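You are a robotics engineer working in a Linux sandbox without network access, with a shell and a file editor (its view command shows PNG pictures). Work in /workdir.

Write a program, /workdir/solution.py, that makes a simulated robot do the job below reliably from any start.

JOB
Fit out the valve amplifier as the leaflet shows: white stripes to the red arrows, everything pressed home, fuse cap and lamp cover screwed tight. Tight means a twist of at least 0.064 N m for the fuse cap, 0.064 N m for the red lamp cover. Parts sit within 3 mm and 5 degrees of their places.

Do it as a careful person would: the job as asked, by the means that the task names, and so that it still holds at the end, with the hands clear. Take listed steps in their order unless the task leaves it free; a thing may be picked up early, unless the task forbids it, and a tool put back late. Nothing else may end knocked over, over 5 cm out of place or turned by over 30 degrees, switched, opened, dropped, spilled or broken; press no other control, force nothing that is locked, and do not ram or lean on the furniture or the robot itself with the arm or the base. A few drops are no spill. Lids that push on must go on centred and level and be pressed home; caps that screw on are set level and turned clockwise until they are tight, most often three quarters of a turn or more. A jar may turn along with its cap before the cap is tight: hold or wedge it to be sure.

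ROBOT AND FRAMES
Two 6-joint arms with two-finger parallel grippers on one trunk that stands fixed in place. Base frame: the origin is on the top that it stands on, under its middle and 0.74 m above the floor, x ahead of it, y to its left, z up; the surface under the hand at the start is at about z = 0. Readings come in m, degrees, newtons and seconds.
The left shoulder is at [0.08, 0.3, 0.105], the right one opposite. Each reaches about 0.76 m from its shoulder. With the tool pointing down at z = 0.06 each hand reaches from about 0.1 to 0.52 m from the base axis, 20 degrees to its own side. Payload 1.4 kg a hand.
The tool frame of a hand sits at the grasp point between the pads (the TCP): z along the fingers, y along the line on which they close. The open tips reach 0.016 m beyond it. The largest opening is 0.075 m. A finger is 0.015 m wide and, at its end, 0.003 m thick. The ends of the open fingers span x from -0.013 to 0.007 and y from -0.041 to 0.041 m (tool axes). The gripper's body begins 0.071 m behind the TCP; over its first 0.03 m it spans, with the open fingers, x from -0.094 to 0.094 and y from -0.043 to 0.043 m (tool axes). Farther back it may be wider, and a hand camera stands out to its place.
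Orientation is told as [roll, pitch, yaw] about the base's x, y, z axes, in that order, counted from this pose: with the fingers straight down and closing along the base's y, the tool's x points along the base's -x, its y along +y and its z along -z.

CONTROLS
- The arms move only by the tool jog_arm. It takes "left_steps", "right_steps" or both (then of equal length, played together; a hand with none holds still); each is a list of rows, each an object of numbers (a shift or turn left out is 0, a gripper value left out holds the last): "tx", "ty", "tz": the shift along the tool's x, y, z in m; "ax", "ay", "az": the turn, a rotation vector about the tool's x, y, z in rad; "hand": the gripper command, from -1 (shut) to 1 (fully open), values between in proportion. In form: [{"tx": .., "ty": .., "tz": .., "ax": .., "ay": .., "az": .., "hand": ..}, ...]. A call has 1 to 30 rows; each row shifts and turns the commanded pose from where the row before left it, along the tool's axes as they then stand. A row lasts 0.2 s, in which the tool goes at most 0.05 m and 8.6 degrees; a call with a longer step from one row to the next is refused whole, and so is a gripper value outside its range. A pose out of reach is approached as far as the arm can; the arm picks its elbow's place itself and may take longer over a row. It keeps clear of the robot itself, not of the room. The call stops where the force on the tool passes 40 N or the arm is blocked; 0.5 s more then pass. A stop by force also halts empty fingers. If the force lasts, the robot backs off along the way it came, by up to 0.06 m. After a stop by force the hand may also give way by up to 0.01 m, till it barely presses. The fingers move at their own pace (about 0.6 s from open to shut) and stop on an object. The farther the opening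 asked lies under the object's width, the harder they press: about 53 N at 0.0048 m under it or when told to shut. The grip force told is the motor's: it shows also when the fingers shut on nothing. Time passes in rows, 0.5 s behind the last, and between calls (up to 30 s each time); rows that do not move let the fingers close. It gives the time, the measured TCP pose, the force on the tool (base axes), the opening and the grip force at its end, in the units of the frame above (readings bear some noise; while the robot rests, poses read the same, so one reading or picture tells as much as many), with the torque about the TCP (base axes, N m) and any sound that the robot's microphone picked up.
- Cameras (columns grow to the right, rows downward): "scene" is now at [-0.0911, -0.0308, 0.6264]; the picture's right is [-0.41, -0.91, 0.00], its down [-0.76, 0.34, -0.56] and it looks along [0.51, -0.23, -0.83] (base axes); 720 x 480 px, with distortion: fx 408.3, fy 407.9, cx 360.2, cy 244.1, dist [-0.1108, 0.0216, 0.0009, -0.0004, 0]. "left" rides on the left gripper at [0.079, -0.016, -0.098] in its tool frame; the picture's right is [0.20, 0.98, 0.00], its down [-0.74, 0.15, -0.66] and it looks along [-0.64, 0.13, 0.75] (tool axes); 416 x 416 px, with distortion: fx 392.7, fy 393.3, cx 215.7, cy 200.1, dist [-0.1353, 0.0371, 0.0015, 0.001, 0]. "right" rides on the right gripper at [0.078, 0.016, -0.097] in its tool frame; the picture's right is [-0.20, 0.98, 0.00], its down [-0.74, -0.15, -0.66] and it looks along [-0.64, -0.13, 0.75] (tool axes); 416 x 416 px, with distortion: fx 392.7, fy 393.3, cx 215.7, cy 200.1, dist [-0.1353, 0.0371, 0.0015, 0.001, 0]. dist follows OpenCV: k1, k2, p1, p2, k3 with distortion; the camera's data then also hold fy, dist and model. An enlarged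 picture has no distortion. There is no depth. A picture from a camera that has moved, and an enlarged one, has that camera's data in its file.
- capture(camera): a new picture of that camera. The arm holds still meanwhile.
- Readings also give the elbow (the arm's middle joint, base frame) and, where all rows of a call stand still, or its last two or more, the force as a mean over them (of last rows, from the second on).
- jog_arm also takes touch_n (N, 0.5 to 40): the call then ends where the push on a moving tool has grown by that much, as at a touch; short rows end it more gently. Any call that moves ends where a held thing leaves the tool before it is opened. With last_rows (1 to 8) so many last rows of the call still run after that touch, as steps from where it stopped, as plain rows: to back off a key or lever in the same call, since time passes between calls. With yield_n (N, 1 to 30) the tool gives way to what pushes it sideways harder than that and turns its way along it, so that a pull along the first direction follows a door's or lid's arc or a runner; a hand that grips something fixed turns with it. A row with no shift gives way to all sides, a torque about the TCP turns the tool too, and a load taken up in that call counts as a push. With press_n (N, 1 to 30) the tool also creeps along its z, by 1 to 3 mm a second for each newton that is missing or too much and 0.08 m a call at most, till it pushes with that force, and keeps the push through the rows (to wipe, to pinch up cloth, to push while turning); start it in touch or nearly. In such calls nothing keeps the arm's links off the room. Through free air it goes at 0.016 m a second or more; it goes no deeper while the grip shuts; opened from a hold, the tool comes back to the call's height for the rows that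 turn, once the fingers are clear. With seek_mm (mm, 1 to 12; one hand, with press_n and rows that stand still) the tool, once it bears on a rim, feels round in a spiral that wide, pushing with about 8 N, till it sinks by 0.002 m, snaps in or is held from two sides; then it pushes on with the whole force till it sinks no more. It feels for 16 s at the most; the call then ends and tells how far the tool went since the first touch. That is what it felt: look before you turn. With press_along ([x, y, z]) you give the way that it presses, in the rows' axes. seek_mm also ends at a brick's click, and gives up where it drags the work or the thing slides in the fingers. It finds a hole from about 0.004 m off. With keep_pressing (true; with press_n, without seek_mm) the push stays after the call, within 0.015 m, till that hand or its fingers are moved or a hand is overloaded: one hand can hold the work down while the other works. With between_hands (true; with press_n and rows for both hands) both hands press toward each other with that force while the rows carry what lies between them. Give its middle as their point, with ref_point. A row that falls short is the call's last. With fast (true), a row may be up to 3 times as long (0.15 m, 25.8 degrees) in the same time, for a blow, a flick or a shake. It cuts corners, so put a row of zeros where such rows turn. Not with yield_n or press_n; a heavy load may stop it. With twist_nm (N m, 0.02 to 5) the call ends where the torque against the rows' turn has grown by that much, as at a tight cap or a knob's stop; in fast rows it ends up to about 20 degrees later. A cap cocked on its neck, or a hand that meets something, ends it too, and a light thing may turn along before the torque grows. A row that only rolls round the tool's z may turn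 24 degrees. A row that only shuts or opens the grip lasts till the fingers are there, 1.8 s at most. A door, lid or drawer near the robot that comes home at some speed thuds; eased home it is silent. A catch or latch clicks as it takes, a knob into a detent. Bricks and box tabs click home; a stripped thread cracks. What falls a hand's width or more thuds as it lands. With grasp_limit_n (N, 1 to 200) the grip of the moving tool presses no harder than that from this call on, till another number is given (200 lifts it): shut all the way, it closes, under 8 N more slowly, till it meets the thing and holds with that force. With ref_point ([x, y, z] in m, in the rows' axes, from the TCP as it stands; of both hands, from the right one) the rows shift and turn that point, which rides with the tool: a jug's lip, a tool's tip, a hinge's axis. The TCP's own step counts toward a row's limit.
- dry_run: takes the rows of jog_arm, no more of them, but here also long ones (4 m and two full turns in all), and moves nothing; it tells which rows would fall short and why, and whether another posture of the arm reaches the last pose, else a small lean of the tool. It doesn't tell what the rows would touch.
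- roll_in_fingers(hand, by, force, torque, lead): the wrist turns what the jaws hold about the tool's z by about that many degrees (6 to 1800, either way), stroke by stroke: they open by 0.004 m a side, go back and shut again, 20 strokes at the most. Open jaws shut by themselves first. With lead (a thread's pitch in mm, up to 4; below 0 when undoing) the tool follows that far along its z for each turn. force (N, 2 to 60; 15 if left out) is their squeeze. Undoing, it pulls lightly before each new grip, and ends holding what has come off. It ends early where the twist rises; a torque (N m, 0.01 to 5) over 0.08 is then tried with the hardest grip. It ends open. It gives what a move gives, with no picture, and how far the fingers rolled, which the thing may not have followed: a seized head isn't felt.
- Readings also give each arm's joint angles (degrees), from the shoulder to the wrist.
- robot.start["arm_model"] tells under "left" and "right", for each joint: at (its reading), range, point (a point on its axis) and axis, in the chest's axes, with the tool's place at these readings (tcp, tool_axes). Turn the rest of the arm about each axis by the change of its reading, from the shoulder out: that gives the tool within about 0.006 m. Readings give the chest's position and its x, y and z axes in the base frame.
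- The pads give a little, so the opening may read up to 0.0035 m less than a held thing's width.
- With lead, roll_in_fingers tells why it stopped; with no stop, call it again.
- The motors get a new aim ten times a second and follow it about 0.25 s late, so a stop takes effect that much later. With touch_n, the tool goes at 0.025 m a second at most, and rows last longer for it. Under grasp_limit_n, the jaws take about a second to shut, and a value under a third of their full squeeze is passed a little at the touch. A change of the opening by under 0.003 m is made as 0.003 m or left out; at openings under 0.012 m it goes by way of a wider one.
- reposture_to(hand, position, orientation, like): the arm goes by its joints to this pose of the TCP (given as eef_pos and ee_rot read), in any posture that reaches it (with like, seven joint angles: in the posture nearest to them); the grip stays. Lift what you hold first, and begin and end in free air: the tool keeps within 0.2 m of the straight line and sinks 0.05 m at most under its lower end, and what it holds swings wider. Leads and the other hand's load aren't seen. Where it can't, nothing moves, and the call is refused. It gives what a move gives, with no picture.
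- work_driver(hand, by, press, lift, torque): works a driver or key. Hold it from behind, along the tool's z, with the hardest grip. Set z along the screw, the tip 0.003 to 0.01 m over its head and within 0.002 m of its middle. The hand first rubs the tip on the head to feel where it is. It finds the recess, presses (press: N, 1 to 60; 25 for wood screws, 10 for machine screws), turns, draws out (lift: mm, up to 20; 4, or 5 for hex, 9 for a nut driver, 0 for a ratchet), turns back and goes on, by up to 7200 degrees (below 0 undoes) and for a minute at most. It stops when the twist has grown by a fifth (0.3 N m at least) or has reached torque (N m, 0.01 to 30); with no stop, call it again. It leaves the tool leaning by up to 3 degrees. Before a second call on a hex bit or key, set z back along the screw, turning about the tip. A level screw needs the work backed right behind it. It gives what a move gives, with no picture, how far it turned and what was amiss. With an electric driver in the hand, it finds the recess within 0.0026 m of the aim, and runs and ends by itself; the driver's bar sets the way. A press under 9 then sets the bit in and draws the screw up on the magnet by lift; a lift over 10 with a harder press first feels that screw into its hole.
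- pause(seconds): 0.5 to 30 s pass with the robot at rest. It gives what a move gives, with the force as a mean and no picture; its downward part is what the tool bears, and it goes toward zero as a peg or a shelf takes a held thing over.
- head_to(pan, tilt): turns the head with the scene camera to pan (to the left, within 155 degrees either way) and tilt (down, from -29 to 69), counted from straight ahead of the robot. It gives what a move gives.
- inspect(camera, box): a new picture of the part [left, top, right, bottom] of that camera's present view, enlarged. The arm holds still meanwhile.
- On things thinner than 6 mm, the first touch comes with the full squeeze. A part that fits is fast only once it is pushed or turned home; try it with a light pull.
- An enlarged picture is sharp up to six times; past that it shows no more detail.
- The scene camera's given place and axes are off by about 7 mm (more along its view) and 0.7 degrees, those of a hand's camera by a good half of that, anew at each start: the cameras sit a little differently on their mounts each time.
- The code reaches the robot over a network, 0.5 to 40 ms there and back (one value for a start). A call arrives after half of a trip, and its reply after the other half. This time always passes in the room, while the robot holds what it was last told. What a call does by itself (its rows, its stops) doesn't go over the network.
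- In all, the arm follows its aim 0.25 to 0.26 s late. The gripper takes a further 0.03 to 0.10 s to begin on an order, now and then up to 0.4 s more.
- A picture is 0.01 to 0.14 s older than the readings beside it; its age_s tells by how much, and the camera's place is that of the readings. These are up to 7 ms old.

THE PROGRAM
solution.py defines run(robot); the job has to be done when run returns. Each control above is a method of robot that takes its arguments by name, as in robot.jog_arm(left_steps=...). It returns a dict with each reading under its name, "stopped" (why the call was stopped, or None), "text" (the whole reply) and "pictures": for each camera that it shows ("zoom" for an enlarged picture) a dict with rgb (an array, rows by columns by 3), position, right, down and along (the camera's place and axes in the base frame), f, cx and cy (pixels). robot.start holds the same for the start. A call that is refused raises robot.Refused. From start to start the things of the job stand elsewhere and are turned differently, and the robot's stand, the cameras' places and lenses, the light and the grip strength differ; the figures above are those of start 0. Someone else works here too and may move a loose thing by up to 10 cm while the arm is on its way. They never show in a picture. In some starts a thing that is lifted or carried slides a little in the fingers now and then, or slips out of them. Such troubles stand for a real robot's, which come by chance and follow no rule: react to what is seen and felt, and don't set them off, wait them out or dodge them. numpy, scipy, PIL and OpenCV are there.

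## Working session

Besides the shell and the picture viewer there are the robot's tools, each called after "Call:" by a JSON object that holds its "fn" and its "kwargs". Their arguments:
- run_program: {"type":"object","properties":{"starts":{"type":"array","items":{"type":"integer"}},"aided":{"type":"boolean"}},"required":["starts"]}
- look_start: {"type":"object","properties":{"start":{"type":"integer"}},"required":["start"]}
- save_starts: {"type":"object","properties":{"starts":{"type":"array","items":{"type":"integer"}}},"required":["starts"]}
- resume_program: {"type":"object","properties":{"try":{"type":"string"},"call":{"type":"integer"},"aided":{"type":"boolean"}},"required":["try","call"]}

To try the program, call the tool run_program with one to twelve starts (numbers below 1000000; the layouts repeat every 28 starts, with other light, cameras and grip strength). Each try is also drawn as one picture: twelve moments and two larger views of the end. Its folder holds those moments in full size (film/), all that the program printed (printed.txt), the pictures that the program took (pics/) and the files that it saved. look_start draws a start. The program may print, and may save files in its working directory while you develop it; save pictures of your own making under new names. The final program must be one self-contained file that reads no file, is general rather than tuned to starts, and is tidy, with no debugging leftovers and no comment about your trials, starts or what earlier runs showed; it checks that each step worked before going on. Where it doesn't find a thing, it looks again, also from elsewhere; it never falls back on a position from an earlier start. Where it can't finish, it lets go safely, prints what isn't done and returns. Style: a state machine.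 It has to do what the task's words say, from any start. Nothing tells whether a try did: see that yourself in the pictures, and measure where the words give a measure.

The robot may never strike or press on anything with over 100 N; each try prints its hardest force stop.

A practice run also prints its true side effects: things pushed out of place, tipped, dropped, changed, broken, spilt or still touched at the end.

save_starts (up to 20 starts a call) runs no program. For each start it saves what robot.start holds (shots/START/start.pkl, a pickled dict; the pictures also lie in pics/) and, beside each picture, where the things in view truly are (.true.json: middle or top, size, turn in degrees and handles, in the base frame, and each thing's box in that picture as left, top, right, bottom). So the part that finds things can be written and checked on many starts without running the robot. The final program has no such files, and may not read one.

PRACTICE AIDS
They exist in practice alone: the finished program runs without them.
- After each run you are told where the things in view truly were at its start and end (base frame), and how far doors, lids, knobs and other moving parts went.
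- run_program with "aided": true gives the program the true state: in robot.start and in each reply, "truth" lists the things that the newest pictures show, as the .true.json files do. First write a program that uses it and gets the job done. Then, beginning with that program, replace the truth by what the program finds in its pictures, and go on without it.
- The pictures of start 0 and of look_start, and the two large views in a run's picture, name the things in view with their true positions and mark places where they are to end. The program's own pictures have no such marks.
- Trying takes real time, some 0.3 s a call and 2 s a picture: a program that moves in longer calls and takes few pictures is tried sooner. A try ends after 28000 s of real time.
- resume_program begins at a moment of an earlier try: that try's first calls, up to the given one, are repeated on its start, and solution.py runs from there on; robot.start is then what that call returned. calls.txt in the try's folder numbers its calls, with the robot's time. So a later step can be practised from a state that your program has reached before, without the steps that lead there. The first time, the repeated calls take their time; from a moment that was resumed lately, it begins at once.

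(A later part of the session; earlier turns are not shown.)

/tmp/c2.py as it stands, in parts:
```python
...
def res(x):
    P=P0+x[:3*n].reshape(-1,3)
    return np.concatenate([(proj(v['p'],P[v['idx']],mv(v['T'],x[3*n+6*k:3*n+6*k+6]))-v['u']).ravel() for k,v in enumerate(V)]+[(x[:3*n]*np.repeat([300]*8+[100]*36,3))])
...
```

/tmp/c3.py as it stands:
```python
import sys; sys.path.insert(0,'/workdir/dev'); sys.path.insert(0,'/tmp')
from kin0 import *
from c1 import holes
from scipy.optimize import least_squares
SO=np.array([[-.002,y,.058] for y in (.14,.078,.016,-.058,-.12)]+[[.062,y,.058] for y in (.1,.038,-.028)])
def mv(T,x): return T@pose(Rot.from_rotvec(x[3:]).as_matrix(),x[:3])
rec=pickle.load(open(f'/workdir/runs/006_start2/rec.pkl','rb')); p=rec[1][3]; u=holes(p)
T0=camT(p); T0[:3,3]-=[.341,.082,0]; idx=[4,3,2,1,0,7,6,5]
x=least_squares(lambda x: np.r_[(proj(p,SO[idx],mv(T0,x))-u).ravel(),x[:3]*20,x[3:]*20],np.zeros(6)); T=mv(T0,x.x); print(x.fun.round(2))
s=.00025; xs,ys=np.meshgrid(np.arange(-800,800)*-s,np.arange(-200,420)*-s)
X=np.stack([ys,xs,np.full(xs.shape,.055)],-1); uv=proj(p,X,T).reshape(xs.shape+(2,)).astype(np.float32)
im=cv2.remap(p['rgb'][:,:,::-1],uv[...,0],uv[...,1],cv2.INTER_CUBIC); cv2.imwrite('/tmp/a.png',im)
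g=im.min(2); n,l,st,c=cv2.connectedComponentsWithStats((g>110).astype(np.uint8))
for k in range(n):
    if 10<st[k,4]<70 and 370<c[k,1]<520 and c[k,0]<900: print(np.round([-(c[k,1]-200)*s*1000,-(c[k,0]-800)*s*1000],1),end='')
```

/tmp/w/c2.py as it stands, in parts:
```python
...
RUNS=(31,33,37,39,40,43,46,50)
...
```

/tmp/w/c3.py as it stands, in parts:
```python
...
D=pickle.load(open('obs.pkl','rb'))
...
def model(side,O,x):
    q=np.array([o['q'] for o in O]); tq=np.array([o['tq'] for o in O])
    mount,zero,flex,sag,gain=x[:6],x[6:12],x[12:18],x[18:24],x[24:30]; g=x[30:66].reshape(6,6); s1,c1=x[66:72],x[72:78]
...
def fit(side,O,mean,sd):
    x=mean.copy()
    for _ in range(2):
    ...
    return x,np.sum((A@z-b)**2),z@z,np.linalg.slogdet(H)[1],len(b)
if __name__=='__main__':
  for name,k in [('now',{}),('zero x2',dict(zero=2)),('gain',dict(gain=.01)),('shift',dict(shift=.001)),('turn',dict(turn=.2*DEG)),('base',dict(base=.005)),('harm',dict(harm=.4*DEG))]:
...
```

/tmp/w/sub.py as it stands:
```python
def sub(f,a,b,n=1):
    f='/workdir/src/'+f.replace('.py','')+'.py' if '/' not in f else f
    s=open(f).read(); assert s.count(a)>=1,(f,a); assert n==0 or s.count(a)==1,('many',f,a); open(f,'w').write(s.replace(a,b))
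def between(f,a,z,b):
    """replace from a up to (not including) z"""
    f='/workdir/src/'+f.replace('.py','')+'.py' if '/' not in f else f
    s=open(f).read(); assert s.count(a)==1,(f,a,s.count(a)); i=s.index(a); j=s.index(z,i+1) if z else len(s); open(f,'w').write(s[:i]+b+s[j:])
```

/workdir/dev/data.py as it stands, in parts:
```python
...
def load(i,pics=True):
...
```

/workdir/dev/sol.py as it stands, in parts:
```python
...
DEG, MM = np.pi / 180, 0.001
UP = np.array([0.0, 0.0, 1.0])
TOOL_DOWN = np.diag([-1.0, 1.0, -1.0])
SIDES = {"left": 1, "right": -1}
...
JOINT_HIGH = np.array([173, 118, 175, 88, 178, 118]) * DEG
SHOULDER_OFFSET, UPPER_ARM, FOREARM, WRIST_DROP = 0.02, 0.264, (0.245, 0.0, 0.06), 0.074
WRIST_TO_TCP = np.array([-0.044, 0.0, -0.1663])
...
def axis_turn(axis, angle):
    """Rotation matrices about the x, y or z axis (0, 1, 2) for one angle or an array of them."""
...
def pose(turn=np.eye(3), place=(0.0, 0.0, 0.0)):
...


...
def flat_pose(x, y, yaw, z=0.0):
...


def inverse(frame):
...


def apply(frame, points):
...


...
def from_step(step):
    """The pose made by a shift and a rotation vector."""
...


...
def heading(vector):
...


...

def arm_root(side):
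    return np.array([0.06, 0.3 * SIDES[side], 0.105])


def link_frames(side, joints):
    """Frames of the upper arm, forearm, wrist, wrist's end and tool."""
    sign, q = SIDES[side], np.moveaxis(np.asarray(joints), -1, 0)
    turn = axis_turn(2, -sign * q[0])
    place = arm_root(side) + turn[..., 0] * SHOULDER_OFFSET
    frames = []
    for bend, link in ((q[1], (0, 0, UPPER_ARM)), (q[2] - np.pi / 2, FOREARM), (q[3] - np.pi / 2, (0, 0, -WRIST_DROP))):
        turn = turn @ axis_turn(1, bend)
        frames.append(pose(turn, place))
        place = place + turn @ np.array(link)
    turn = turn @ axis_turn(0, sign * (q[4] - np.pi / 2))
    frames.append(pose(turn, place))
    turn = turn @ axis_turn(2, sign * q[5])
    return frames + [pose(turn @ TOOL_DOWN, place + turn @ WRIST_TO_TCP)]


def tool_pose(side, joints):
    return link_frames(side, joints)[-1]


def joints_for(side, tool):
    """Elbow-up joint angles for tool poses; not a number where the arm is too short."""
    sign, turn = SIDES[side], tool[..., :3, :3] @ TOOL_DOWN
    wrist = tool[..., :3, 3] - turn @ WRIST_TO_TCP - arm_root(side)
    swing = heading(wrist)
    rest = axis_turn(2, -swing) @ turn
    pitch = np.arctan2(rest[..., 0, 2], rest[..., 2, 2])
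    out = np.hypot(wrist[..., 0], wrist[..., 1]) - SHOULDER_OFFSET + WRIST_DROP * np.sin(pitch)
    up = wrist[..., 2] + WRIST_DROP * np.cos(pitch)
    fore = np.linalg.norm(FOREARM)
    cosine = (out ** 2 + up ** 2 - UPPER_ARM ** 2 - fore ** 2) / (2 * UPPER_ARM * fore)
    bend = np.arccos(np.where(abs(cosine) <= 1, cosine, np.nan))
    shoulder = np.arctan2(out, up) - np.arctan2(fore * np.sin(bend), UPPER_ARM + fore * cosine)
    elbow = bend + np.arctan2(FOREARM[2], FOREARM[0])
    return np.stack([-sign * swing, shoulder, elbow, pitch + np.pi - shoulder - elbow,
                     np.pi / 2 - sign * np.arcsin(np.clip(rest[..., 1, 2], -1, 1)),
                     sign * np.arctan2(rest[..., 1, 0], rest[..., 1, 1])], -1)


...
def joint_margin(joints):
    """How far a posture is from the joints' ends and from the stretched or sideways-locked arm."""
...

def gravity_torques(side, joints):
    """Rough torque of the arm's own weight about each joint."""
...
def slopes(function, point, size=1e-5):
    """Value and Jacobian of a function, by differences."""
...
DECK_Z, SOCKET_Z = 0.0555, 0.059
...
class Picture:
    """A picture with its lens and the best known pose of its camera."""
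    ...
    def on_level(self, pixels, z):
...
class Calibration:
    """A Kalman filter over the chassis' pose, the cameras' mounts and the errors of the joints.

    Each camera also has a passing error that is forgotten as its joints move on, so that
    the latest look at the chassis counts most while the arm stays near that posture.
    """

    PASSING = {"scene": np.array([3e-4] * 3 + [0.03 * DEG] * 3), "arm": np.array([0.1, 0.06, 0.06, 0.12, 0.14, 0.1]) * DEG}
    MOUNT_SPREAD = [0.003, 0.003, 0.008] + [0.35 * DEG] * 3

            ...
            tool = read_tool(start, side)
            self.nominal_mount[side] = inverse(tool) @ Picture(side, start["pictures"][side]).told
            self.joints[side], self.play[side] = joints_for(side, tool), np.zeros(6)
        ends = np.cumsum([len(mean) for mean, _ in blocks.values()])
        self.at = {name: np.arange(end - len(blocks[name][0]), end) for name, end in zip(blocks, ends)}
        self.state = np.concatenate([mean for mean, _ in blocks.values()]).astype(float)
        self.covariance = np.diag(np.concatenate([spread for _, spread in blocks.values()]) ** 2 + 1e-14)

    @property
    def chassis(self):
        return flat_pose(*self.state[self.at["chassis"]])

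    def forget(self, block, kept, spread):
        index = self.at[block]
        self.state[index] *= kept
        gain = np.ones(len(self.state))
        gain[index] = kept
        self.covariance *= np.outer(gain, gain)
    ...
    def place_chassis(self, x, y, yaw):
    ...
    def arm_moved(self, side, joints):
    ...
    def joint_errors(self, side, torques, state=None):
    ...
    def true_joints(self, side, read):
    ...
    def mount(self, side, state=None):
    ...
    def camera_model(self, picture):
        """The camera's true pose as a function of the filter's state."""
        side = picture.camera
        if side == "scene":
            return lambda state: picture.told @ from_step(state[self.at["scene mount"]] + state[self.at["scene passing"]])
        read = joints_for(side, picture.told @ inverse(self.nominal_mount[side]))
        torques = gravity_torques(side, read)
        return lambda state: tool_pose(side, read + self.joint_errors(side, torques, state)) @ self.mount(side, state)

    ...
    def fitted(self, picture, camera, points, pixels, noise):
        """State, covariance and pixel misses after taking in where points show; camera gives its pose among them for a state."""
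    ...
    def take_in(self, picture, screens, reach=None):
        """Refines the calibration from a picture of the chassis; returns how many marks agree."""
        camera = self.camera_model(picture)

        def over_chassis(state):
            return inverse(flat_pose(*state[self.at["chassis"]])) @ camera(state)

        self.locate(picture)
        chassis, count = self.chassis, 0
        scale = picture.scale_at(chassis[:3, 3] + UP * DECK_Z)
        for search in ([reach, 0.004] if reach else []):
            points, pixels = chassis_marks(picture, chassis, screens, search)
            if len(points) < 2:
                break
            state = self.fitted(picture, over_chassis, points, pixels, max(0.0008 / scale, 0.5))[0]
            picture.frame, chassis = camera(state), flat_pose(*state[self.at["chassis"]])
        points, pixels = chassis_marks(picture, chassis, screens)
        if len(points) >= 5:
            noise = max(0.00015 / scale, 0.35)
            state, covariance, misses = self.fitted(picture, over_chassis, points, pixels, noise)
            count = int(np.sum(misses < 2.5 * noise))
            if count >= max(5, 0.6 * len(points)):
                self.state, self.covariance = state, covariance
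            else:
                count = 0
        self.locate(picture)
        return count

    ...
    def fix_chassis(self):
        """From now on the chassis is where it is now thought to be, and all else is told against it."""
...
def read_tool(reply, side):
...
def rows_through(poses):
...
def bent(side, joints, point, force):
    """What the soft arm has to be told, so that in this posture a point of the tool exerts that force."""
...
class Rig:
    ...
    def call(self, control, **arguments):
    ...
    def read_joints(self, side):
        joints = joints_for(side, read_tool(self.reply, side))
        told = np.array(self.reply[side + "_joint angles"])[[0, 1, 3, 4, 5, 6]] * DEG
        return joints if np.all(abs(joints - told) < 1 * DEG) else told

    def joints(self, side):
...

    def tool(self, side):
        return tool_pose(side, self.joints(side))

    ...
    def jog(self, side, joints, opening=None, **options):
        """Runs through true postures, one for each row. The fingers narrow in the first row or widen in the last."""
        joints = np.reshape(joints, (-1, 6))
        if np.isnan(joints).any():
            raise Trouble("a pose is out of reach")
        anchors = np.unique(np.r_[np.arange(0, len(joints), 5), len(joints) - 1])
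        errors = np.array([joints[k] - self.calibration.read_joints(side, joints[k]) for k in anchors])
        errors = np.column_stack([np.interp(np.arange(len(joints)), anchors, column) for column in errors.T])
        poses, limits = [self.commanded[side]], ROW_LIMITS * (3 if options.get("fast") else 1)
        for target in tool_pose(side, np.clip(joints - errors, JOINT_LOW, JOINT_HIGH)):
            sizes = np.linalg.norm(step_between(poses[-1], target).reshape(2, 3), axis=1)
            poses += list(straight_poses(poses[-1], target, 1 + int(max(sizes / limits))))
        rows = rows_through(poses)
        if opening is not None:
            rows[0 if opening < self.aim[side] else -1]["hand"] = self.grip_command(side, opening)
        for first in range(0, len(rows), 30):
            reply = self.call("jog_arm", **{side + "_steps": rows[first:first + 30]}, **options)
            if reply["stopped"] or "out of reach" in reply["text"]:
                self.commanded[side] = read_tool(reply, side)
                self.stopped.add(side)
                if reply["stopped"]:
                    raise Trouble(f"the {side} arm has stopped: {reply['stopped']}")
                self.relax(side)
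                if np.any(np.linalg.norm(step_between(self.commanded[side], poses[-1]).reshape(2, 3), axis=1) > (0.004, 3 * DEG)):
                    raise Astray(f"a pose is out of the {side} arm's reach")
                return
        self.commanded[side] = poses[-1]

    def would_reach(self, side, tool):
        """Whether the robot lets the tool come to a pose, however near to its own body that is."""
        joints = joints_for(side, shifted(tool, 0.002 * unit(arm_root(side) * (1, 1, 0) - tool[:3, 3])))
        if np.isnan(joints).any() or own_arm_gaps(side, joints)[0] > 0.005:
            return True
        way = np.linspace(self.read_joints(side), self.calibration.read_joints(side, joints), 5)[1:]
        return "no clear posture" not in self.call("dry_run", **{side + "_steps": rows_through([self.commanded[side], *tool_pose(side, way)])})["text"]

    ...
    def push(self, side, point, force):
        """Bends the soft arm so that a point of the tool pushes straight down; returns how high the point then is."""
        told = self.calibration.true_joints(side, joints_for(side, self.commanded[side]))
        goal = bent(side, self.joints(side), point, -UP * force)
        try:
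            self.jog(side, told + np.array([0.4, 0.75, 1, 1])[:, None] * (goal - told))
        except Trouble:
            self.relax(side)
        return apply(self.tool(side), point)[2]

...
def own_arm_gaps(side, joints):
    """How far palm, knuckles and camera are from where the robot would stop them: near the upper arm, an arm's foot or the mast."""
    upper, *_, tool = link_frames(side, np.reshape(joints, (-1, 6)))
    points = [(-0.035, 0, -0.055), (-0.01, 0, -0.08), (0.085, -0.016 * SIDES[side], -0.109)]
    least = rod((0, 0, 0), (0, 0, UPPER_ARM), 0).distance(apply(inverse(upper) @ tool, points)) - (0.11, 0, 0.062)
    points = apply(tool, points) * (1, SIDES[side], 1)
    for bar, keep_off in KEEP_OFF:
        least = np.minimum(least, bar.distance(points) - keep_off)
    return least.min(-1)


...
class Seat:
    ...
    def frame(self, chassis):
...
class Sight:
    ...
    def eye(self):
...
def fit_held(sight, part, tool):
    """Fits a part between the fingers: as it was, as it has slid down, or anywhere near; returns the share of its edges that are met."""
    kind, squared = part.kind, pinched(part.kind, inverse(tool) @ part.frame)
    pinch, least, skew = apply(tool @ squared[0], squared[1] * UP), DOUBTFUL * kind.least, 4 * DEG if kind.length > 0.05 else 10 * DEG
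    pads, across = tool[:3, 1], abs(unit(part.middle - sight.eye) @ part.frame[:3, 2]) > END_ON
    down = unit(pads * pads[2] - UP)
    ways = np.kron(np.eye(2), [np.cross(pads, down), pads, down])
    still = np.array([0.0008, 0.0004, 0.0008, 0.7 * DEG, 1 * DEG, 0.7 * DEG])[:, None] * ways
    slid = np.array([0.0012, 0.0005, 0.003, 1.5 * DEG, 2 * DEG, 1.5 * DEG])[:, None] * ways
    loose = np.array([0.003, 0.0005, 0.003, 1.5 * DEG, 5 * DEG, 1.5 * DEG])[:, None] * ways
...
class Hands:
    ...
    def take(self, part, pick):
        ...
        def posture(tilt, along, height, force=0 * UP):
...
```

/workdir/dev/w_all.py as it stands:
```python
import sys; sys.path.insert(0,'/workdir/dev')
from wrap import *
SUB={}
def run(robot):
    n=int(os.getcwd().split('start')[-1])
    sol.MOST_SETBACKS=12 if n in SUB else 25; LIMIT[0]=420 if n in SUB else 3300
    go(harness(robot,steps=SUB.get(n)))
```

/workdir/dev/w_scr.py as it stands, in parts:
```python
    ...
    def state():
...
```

```bash
cd /tmp/w; cp /workdir/dev/sol.py old_sol.py; cat > e1.py <<'EOF'
from sub import *
between('10_geometry','def arm_root(side):','    frames = []\n','''def arm_root(side):
    return np.array([0.06, 0.3 * SIDES[side], 0.105])


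# Where the robot reckons that its arms stand, and where they truly do; the calibration keeps the latter up to date.
TOLD_ROOTS = {side: pose(place=arm_root(side)) for side in SIDES}
TRUE_ROOTS = dict(TOLD_ROOTS)


def link_frames(side, joints, roots=TRUE_ROOTS):
    """Frames of the upper arm, forearm, wrist, wrist's end and tool."""
    sign, q = SIDES[side], np.moveaxis(np.asarray(joints), -1, 0)
    turn = roots[side][:3, :3] @ axis_turn(2, -sign * q[0])
    place = roots[side][:3, 3] + turn[..., 0] * SHOULDER_OFFSET
''')
sub('10_geometry','''def tool_pose(side, joints):
    return link_frames(side, joints)[-1]''','''def tool_pose(side, joints, roots=TRUE_ROOTS):
    return link_frames(side, joints, roots)[-1]''')
sub('10_geometry','def joints_for(side, tool):','def joints_for(side, tool, roots=TRUE_ROOTS):')
sub('10_geometry','''    sign, turn = SIDES[side], tool[..., :3, :3] @ TOOL_DOWN
    wrist = tool[..., :3, 3] - turn @ WRIST_TO_TCP - arm_root(side)
''','''    sign, tool = SIDES[side], inverse(roots[side]) @ tool
    turn = tool[..., :3, :3] @ TOOL_DOWN
    wrist = tool[..., :3, 3] - turn @ WRIST_TO_TCP
''')
between('20_calibration','''    """A Kalman filter over''','''    @property
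    def chassis''','''    """A Kalman filter over the chassis' pose, the cameras' mounts, the arms' roots and the errors of the joints.

    Each camera also has a passing error that is forgotten as its joints move on, so that
    the latest look at the chassis counts most while the arm stays near that posture.
    """

    PASSING = {"scene": np.array([3e-4] * 3 + [0.03 * DEG] * 3), "arm": np.array([0.1, 0.045, 0.04, 0.09, 0.09, 0.07]) * DEG}
    MOUNT_SPREAD = [0.0025, 0.003, 0.005] + [0.3 * DEG] * 3

    def __init__(self, start):
        blocks = {"chassis": ([0, 0, 0], [0.02, 0.02, 0.05]), "rack": ([0, 0, 0], [0, 0, 0]),
                  "scene mount": ([0] * 6, [0.005, 0.005, 0.015] + [0.6 * DEG] * 3),
                  "scene passing": ([0] * 6, self.PASSING["scene"])}
        self.nominal_mount, self.joints, self.play, self.local = {}, {}, {}, dict.fromkeys(SIDES, 0.0)
        for side in SIDES:
            blocks[side + " mount"] = ([0] * 6, self.MOUNT_SPREAD)
            blocks[side + " root"] = ([0, 0, 0, 0, -0.57 * DEG, 0], [0.012, 0.006, 0.004, 0.25 * DEG, 0.27 * DEG, 0])
            blocks[side + " zero"] = ([0] * 6, np.array([0.6, 0.35, 0.35, 2.2, 1.8, 2.5]) * DEG)
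            blocks[side + " flex"] = (np.array([0, 0.04, 0.03, 0.33, 0.33, 0]) * DEG, np.array([0, 0.02, 0.025, 0.14, 0.14, 0]) * DEG)
            blocks[side + " play"] = (np.array([0.12, 0.03, 0.02, 0.02, 0.05, 0.04]) * DEG,
                                      np.array([0.06, 0.02, 0.02, 0.04, 0.05, 0.05]) * DEG)
            blocks[side + " sag"] = (np.array([0, 0, 0, 0.11, 0.15, 0]) * DEG, np.array([0, 0, 0, 0.05, 0.06, 0]) * DEG)
            blocks[side + " passing"] = ([0] * 6, self.PASSING["arm"])
            tool = read_tool(start, side)
            self.nominal_mount[side] = inverse(tool) @ Picture(side, start["pictures"][side]).told
            self.joints[side], self.play[side] = joints_for(side, tool, TOLD_ROOTS), np.zeros(6)
        ends = np.cumsum([len(mean) for mean, _ in blocks.values()])
        self.at = {name: np.arange(end - len(blocks[name][0]), end) for name, end in zip(blocks, ends)}
        self.adopt(np.concatenate([mean for mean, _ in blocks.values()]).astype(float),
                   np.diag(np.concatenate([spread for _, spread in blocks.values()]) ** 2 + 1e-14))

    def adopt(self, state, covariance):
        self.state, self.covariance = state, covariance
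        TRUE_ROOTS.update(self.roots(state))

    def roots(self, state):
        return {side: TOLD_ROOTS[side] @ from_step(state[self.at[side + " root"]]) for side in SIDES}

''')
sub('20_calibration','read = joints_for(side, picture.told @ inverse(self.nominal_mount[side]))','read = joints_for(side, picture.told @ inverse(self.nominal_mount[side]), TOLD_ROOTS)')
sub('20_calibration','self.joint_errors(side, torques, state)) @','self.joint_errors(side, torques, state), self.roots(state)) @')
sub('20_calibration','''                self.state, self.covariance = state, covariance
            else''','''                self.adopt(state, covariance)
            else''')
sub('20_calibration','''        self.state, self.covariance = state, covariance
        self.locate''','''        self.adopt(state, covariance)
        self.locate''')
sub('20_calibration','''        self.state, self.covariance = state, covariance
        return True''','''        self.adopt(state, covariance)
        return True''')
sub('30_rig','joints = joints_for(side, read_tool(self.reply, side))','joints = joints_for(side, read_tool(self.reply, side), TOLD_ROOTS)')
sub('30_rig','JOINT_LOW, JOINT_HIGH)):','JOINT_LOW, JOINT_HIGH), TOLD_ROOTS):')
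sub('30_rig','''        return "no clear posture" not in self.call("dry_run", **{side + "_steps": rows_through([self.commanded[side], *tool_pose(side, way)])})["text"]''',
'''        rows = rows_through([self.commanded[side], *tool_pose(side, way, TOLD_ROOTS)])
        return "no clear posture" not in self.call("dry_run", **{side + "_steps": rows})["text"]''')
sub('30_rig','''        told = self.calibration.true_joints(side, joints_for(side, self.commanded[side]))
        goal = bent(side, self.joints(side), point, -UP * force)''','''        told, goal = self.told_joints(side), bent(side, self.joints(side), point, -UP * force)''')
sub('30_rig','''        told = self.calibration.true_joints(side, joints_for(side, self.commanded[side]))
        self.jog(side, np.linspace(told, self''','''        self.jog(side, np.linspace(self.told_joints(side), self''')
sub('30_rig','''    def tool(self, side):''','''    def told_joints(self, side):
        """The true posture that the arm has been told to take."""
        return self.calibration.true_joints(side, joints_for(side, self.commanded[side], TOLD_ROOTS))

    def tool(self, side):''')
sub('40_space','''    upper, *_, tool = link_frames(side, np.reshape(joints, (-1, 6)))
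    points = [(-0.035''','''    upper, *_, tool = link_frames(side, np.reshape(joints, (-1, 6)), TOLD_ROOTS)
    points = [(-0.035''')
EOF
python3 e1.py; cd /workdir; cat build.sh; ./build.sh dev/w_all.py; grep -n "joints_for" src/*.py | grep -v "85_hands\|90_job" | cut -c1-170
cd /tmp/w; cat > c6.py <<'EOF'
from c3 import *
import sol,old_sol,importlib
st=pickle.load(open('/workdir/shots/0/start.pkl','rb'))
def replay(M,n,pseudo=0,fix=True,upto=None):
    truth,out,_=pickle.load(open('marks%d.pkl'%n,'rb')); C=M.Calibration(st); C.place_chassis(truth[0,3],truth[1,3],0); res=[]; fixed=False; last={}
    if pseudo:
        for s in SIDES:
            q=joints_for(s,pose(TOOL_DOWN,(.36,.3*SIDES[s],.1)),TOLD_ROOTS); tq=gravity_torques(s,q)
            _,H=slopes(lambda x:M.tool_pose(s,q+C.joint_errors(s,tq,x),C.roots(x))[:3,3],C.state); P=C.covariance
            C.covariance=P-P@H.T@np.linalg.solve(H@P@H.T+pseudo**2*np.eye(3),H@P)
    snaps=None
    for o in out:
        p=o['p']; s=o['cam']
        if o['i']>35 and not fixed:
            fixed=True; fix and C.fix_chassis(); snaps=(copy.deepcopy(C))
        if s!='scene': C.arm_moved(s,o['q']); C.play[s]*=0
        if len(o['pts'])<5: continue
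        cam=C.camera_model(p); over=lambda x:inverse(flat_pose(*x[C.at['chassis']]))@cam(x)
        if fixed and s!='scene' and len(o['pts'])>=8:
            p.frame=over(C.state); e=np.median(p.on_level(o['px'],o['pts'][:,2:].mean())-o['pts'],0)
            ob=[b for b in D[n][1] if b['i']==o['i']][0]; d=apply(inverse(truth),ob['mid']); e3=apply(p.frame@inverse(ob['F']),ob['mid'])-d
            if s not in last or np.abs(last[s]-o['q']).max()>15*DEG: res.append((np.linalg.norm(e[:2]),*e3))
        last[s]=o['q']; sc=np.linalg.norm(over(C.state)[:3,3]-UP*DECK_Z)/p.focal[0]
        x,P,_=C.fitted(p,over,o['pts'],o['px'],max(.00015/sc,.35)); C.state,C.covariance=x,P
    return np.array(res),snaps,C
if __name__=='__main__':
  for name,M,k in (('old',old_sol,{}),('new',sol,{}),('new pseudo',sol,dict(pseudo=.003)),('new unfixed',sol,dict(fix=False))):
    R=[]; G=[]; FAR_=[]
    for n in RUNS:
        r,C0,C1=replay(M,n,**k); R.append(r); truth=D[n][0]; G.append(np.r_[(C0.chassis-truth)[:2,3]*1000,heading(C0.chassis[:3,0])/DEG])
        for s in SIDES:
            O=[o for o in D[n][1] if o['cam']==s]
            import c5; x=fit(s,O,*c5.pr())[0]; rg=np.random.default_rng(0)
            P=np.column_stack([rg.uniform(.15,.5,200),rg.uniform(-.1,.5,200)*SIDES[s],rg.uniform(0.02,.1,200)]); T=pose(axis_turn(2,rg.uniform(-1.5,1.5,200))@axis_turn(1,rg.normal(0,.4,200))@axis_turn(0,rg.normal(0,.3,200))@TOOL_DOWN,P)
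            q=joints_for(s,T,TOLD_ROOTS); q=q[joint_margin(q)>.1][:60]; OO=[dict(q=a,tq=gravity_torques(s,a),mount=O[0]['mount']) for a in q]; Ft=inverse(truth)@model(s,OO,x); loc=apply(inverse(O[0]['mount']),np.zeros(3))
            for C in (C0,C1):
                C.forget(s+' passing',0.,1e-3); C.play[s]*=0
                Fe=np.array([inverse(C.chassis)@M.tool_pose(s,a+C.joint_errors(s,b['tq']),*([C.roots(C.state)] if M is sol else []))@C.mount(s) for a,b in zip(q,OO)])
                FAR_.append(apply(Fe,loc)[:,0]-apply(Ft,loc)[:,0])
    R=np.concatenate(R)*1000; print(name,len(R),'level miss rms %.2f p90 %.2f max %.2f'%(np.sqrt(np.mean(R[:,0]**2)),np.percentile(R[:,0],90),R[:,0].max()),'3d rms',np.sqrt(np.mean(R[:,1:]**2,0)),'gauge rms',np.sqrt(np.mean(np.square(G),0)))
    for j in(0,1): E=np.concatenate(FAR_[j::2])*1000; print('   anywhere',('first','end')[j],'rms',np.sqrt(np.mean(E**2,0)),'max',abs(E).max(0),flush=True)
EOF
python3 c6.py
```

```text
#!/bin/bash
# build.sh            -> pure solution.py ;  build.sh dev/xxx.py -> dev wrapper as solution.py
cd /workdir; cat src/*.py > dev/sol.py
if [ -n "$1" ]; then cp $1 solution.py; else cp dev/sol.py solution.py; fi
src/10_geometry.py:157:def joints_for(side, tool, roots=TRUE_ROOTS):
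src/20_calibration.py:162:            self.joints[side], self.play[side] = joints_for(side, tool, TOLD_ROOTS), np.zeros(6)
src/20_calibration.py:221:        read = joints_for(side, picture.told @ inverse(self.nominal_mount[side]), TOLD_ROOTS)
src/20_calibration.py:336:        self.local[side] = self.local[side] + np.nan_to_num(joints_for(side, raised) - joints)
src/30_rig.py:54:        joints = joints_for(side, read_tool(self.reply, side), TOLD_ROOTS)
src/30_rig.py:63:        return self.calibration.true_joints(side, joints_for(side, self.commanded[side], TOLD_ROOTS))
src/30_rig.py:153:        joints = joints_for(side, shifted(tool, 0.002 * unit(arm_root(side) * (1, 1, 0) - tool[:3, 3])))
src/30_rig.py:182:        self.jog(side, joints_for(side, straight_poses(start, target, count)) + lead)
src/30_rig.py:186:        return JOINT_LAG * np.clip((joints_for(side, target) - self.joints(side)) / JOINT_LAG, -1, 1)
src/30_rig.py:216:        run_up = joints_for(side, shifted(target, 0.007 * UP)) - joints_for(side, target)
src/30_rig.py:224:        self.target, goal = target, joints_for(self.side, target)
src/30_rig.py:235:        self.rig.jog(self.side, joints_for(self.side, poses) + self.lead)
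src/40_space.py:193:        found = joints_for(self.side, np.array([shifted(tool, shift) for shift in shifts + [-0.06 * tool[:3, 2]]]))
src/70_plan.py:49:    joints = joints_for(router.side, tools)
src/70_plan.py:164:            joints, above = (joints_for(side, shifted(tools, share * lifts[rest, None] * UP)) for share in (0, 1))
src/70_plan.py:221:        path = joints_for(self.side, shifted(tools, np.array([0, 0.5, 1])[:, None, None] * ways))
src/70_plan.py:365:        joints = joints_for(side, tools)
src/80_eyes.py:65:        joints = joints_for(side, cameras @ inverse(self.rig.calibration.mount(side)))
old 219 level miss rms 2.17 p90 3.27 max 9.83 3d rms [1.08 1.2  0.9 ] gauge rms [6.74 6.44 1.18]
   anywhere first rms [1.52 2.23 2.26] max [7.44 9.18 9.2 ]
   anywhere end rms [1.36 2.19 1.89] max [4.83 9.21 7.35]
new 219 level miss rms 1.50 p90 2.38 max 5.49 3d rms [0.69 0.77 0.6 ] gauge rms [4.24 2.17 0.18]
   anywhere first rms [0.68 0.98 0.85] max [2.73 5.17 3.47]
   anywhere end rms [0.32 0.4  0.27] max [1.33 1.36 1.3 ]
new pseudo 219 level miss rms 1.51 p90 2.39 max 5.47 3d rms [0.69 0.77 0.6 ] gauge rms [1.18 0.55 0.09]
   anywhere first rms [0.69 0.91 0.83] max [2.64 4.76 3.6 ]
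   anywhere end rms [0.35 0.37 0.25] max [1.34 1.33 1.25]
new unfixed 219 level miss rms 1.50 p90 2.38 max 5.49 3d rms [0.69 0.77 0.6 ] gauge rms [4.24 2.17 0.18]
   anywhere first rms [0.68 0.98 0.85] max [2.73 5.17 3.47]
   anywhere end rms [0.32 0.4  0.27] max [1.33 1.36 1.3 ]
```

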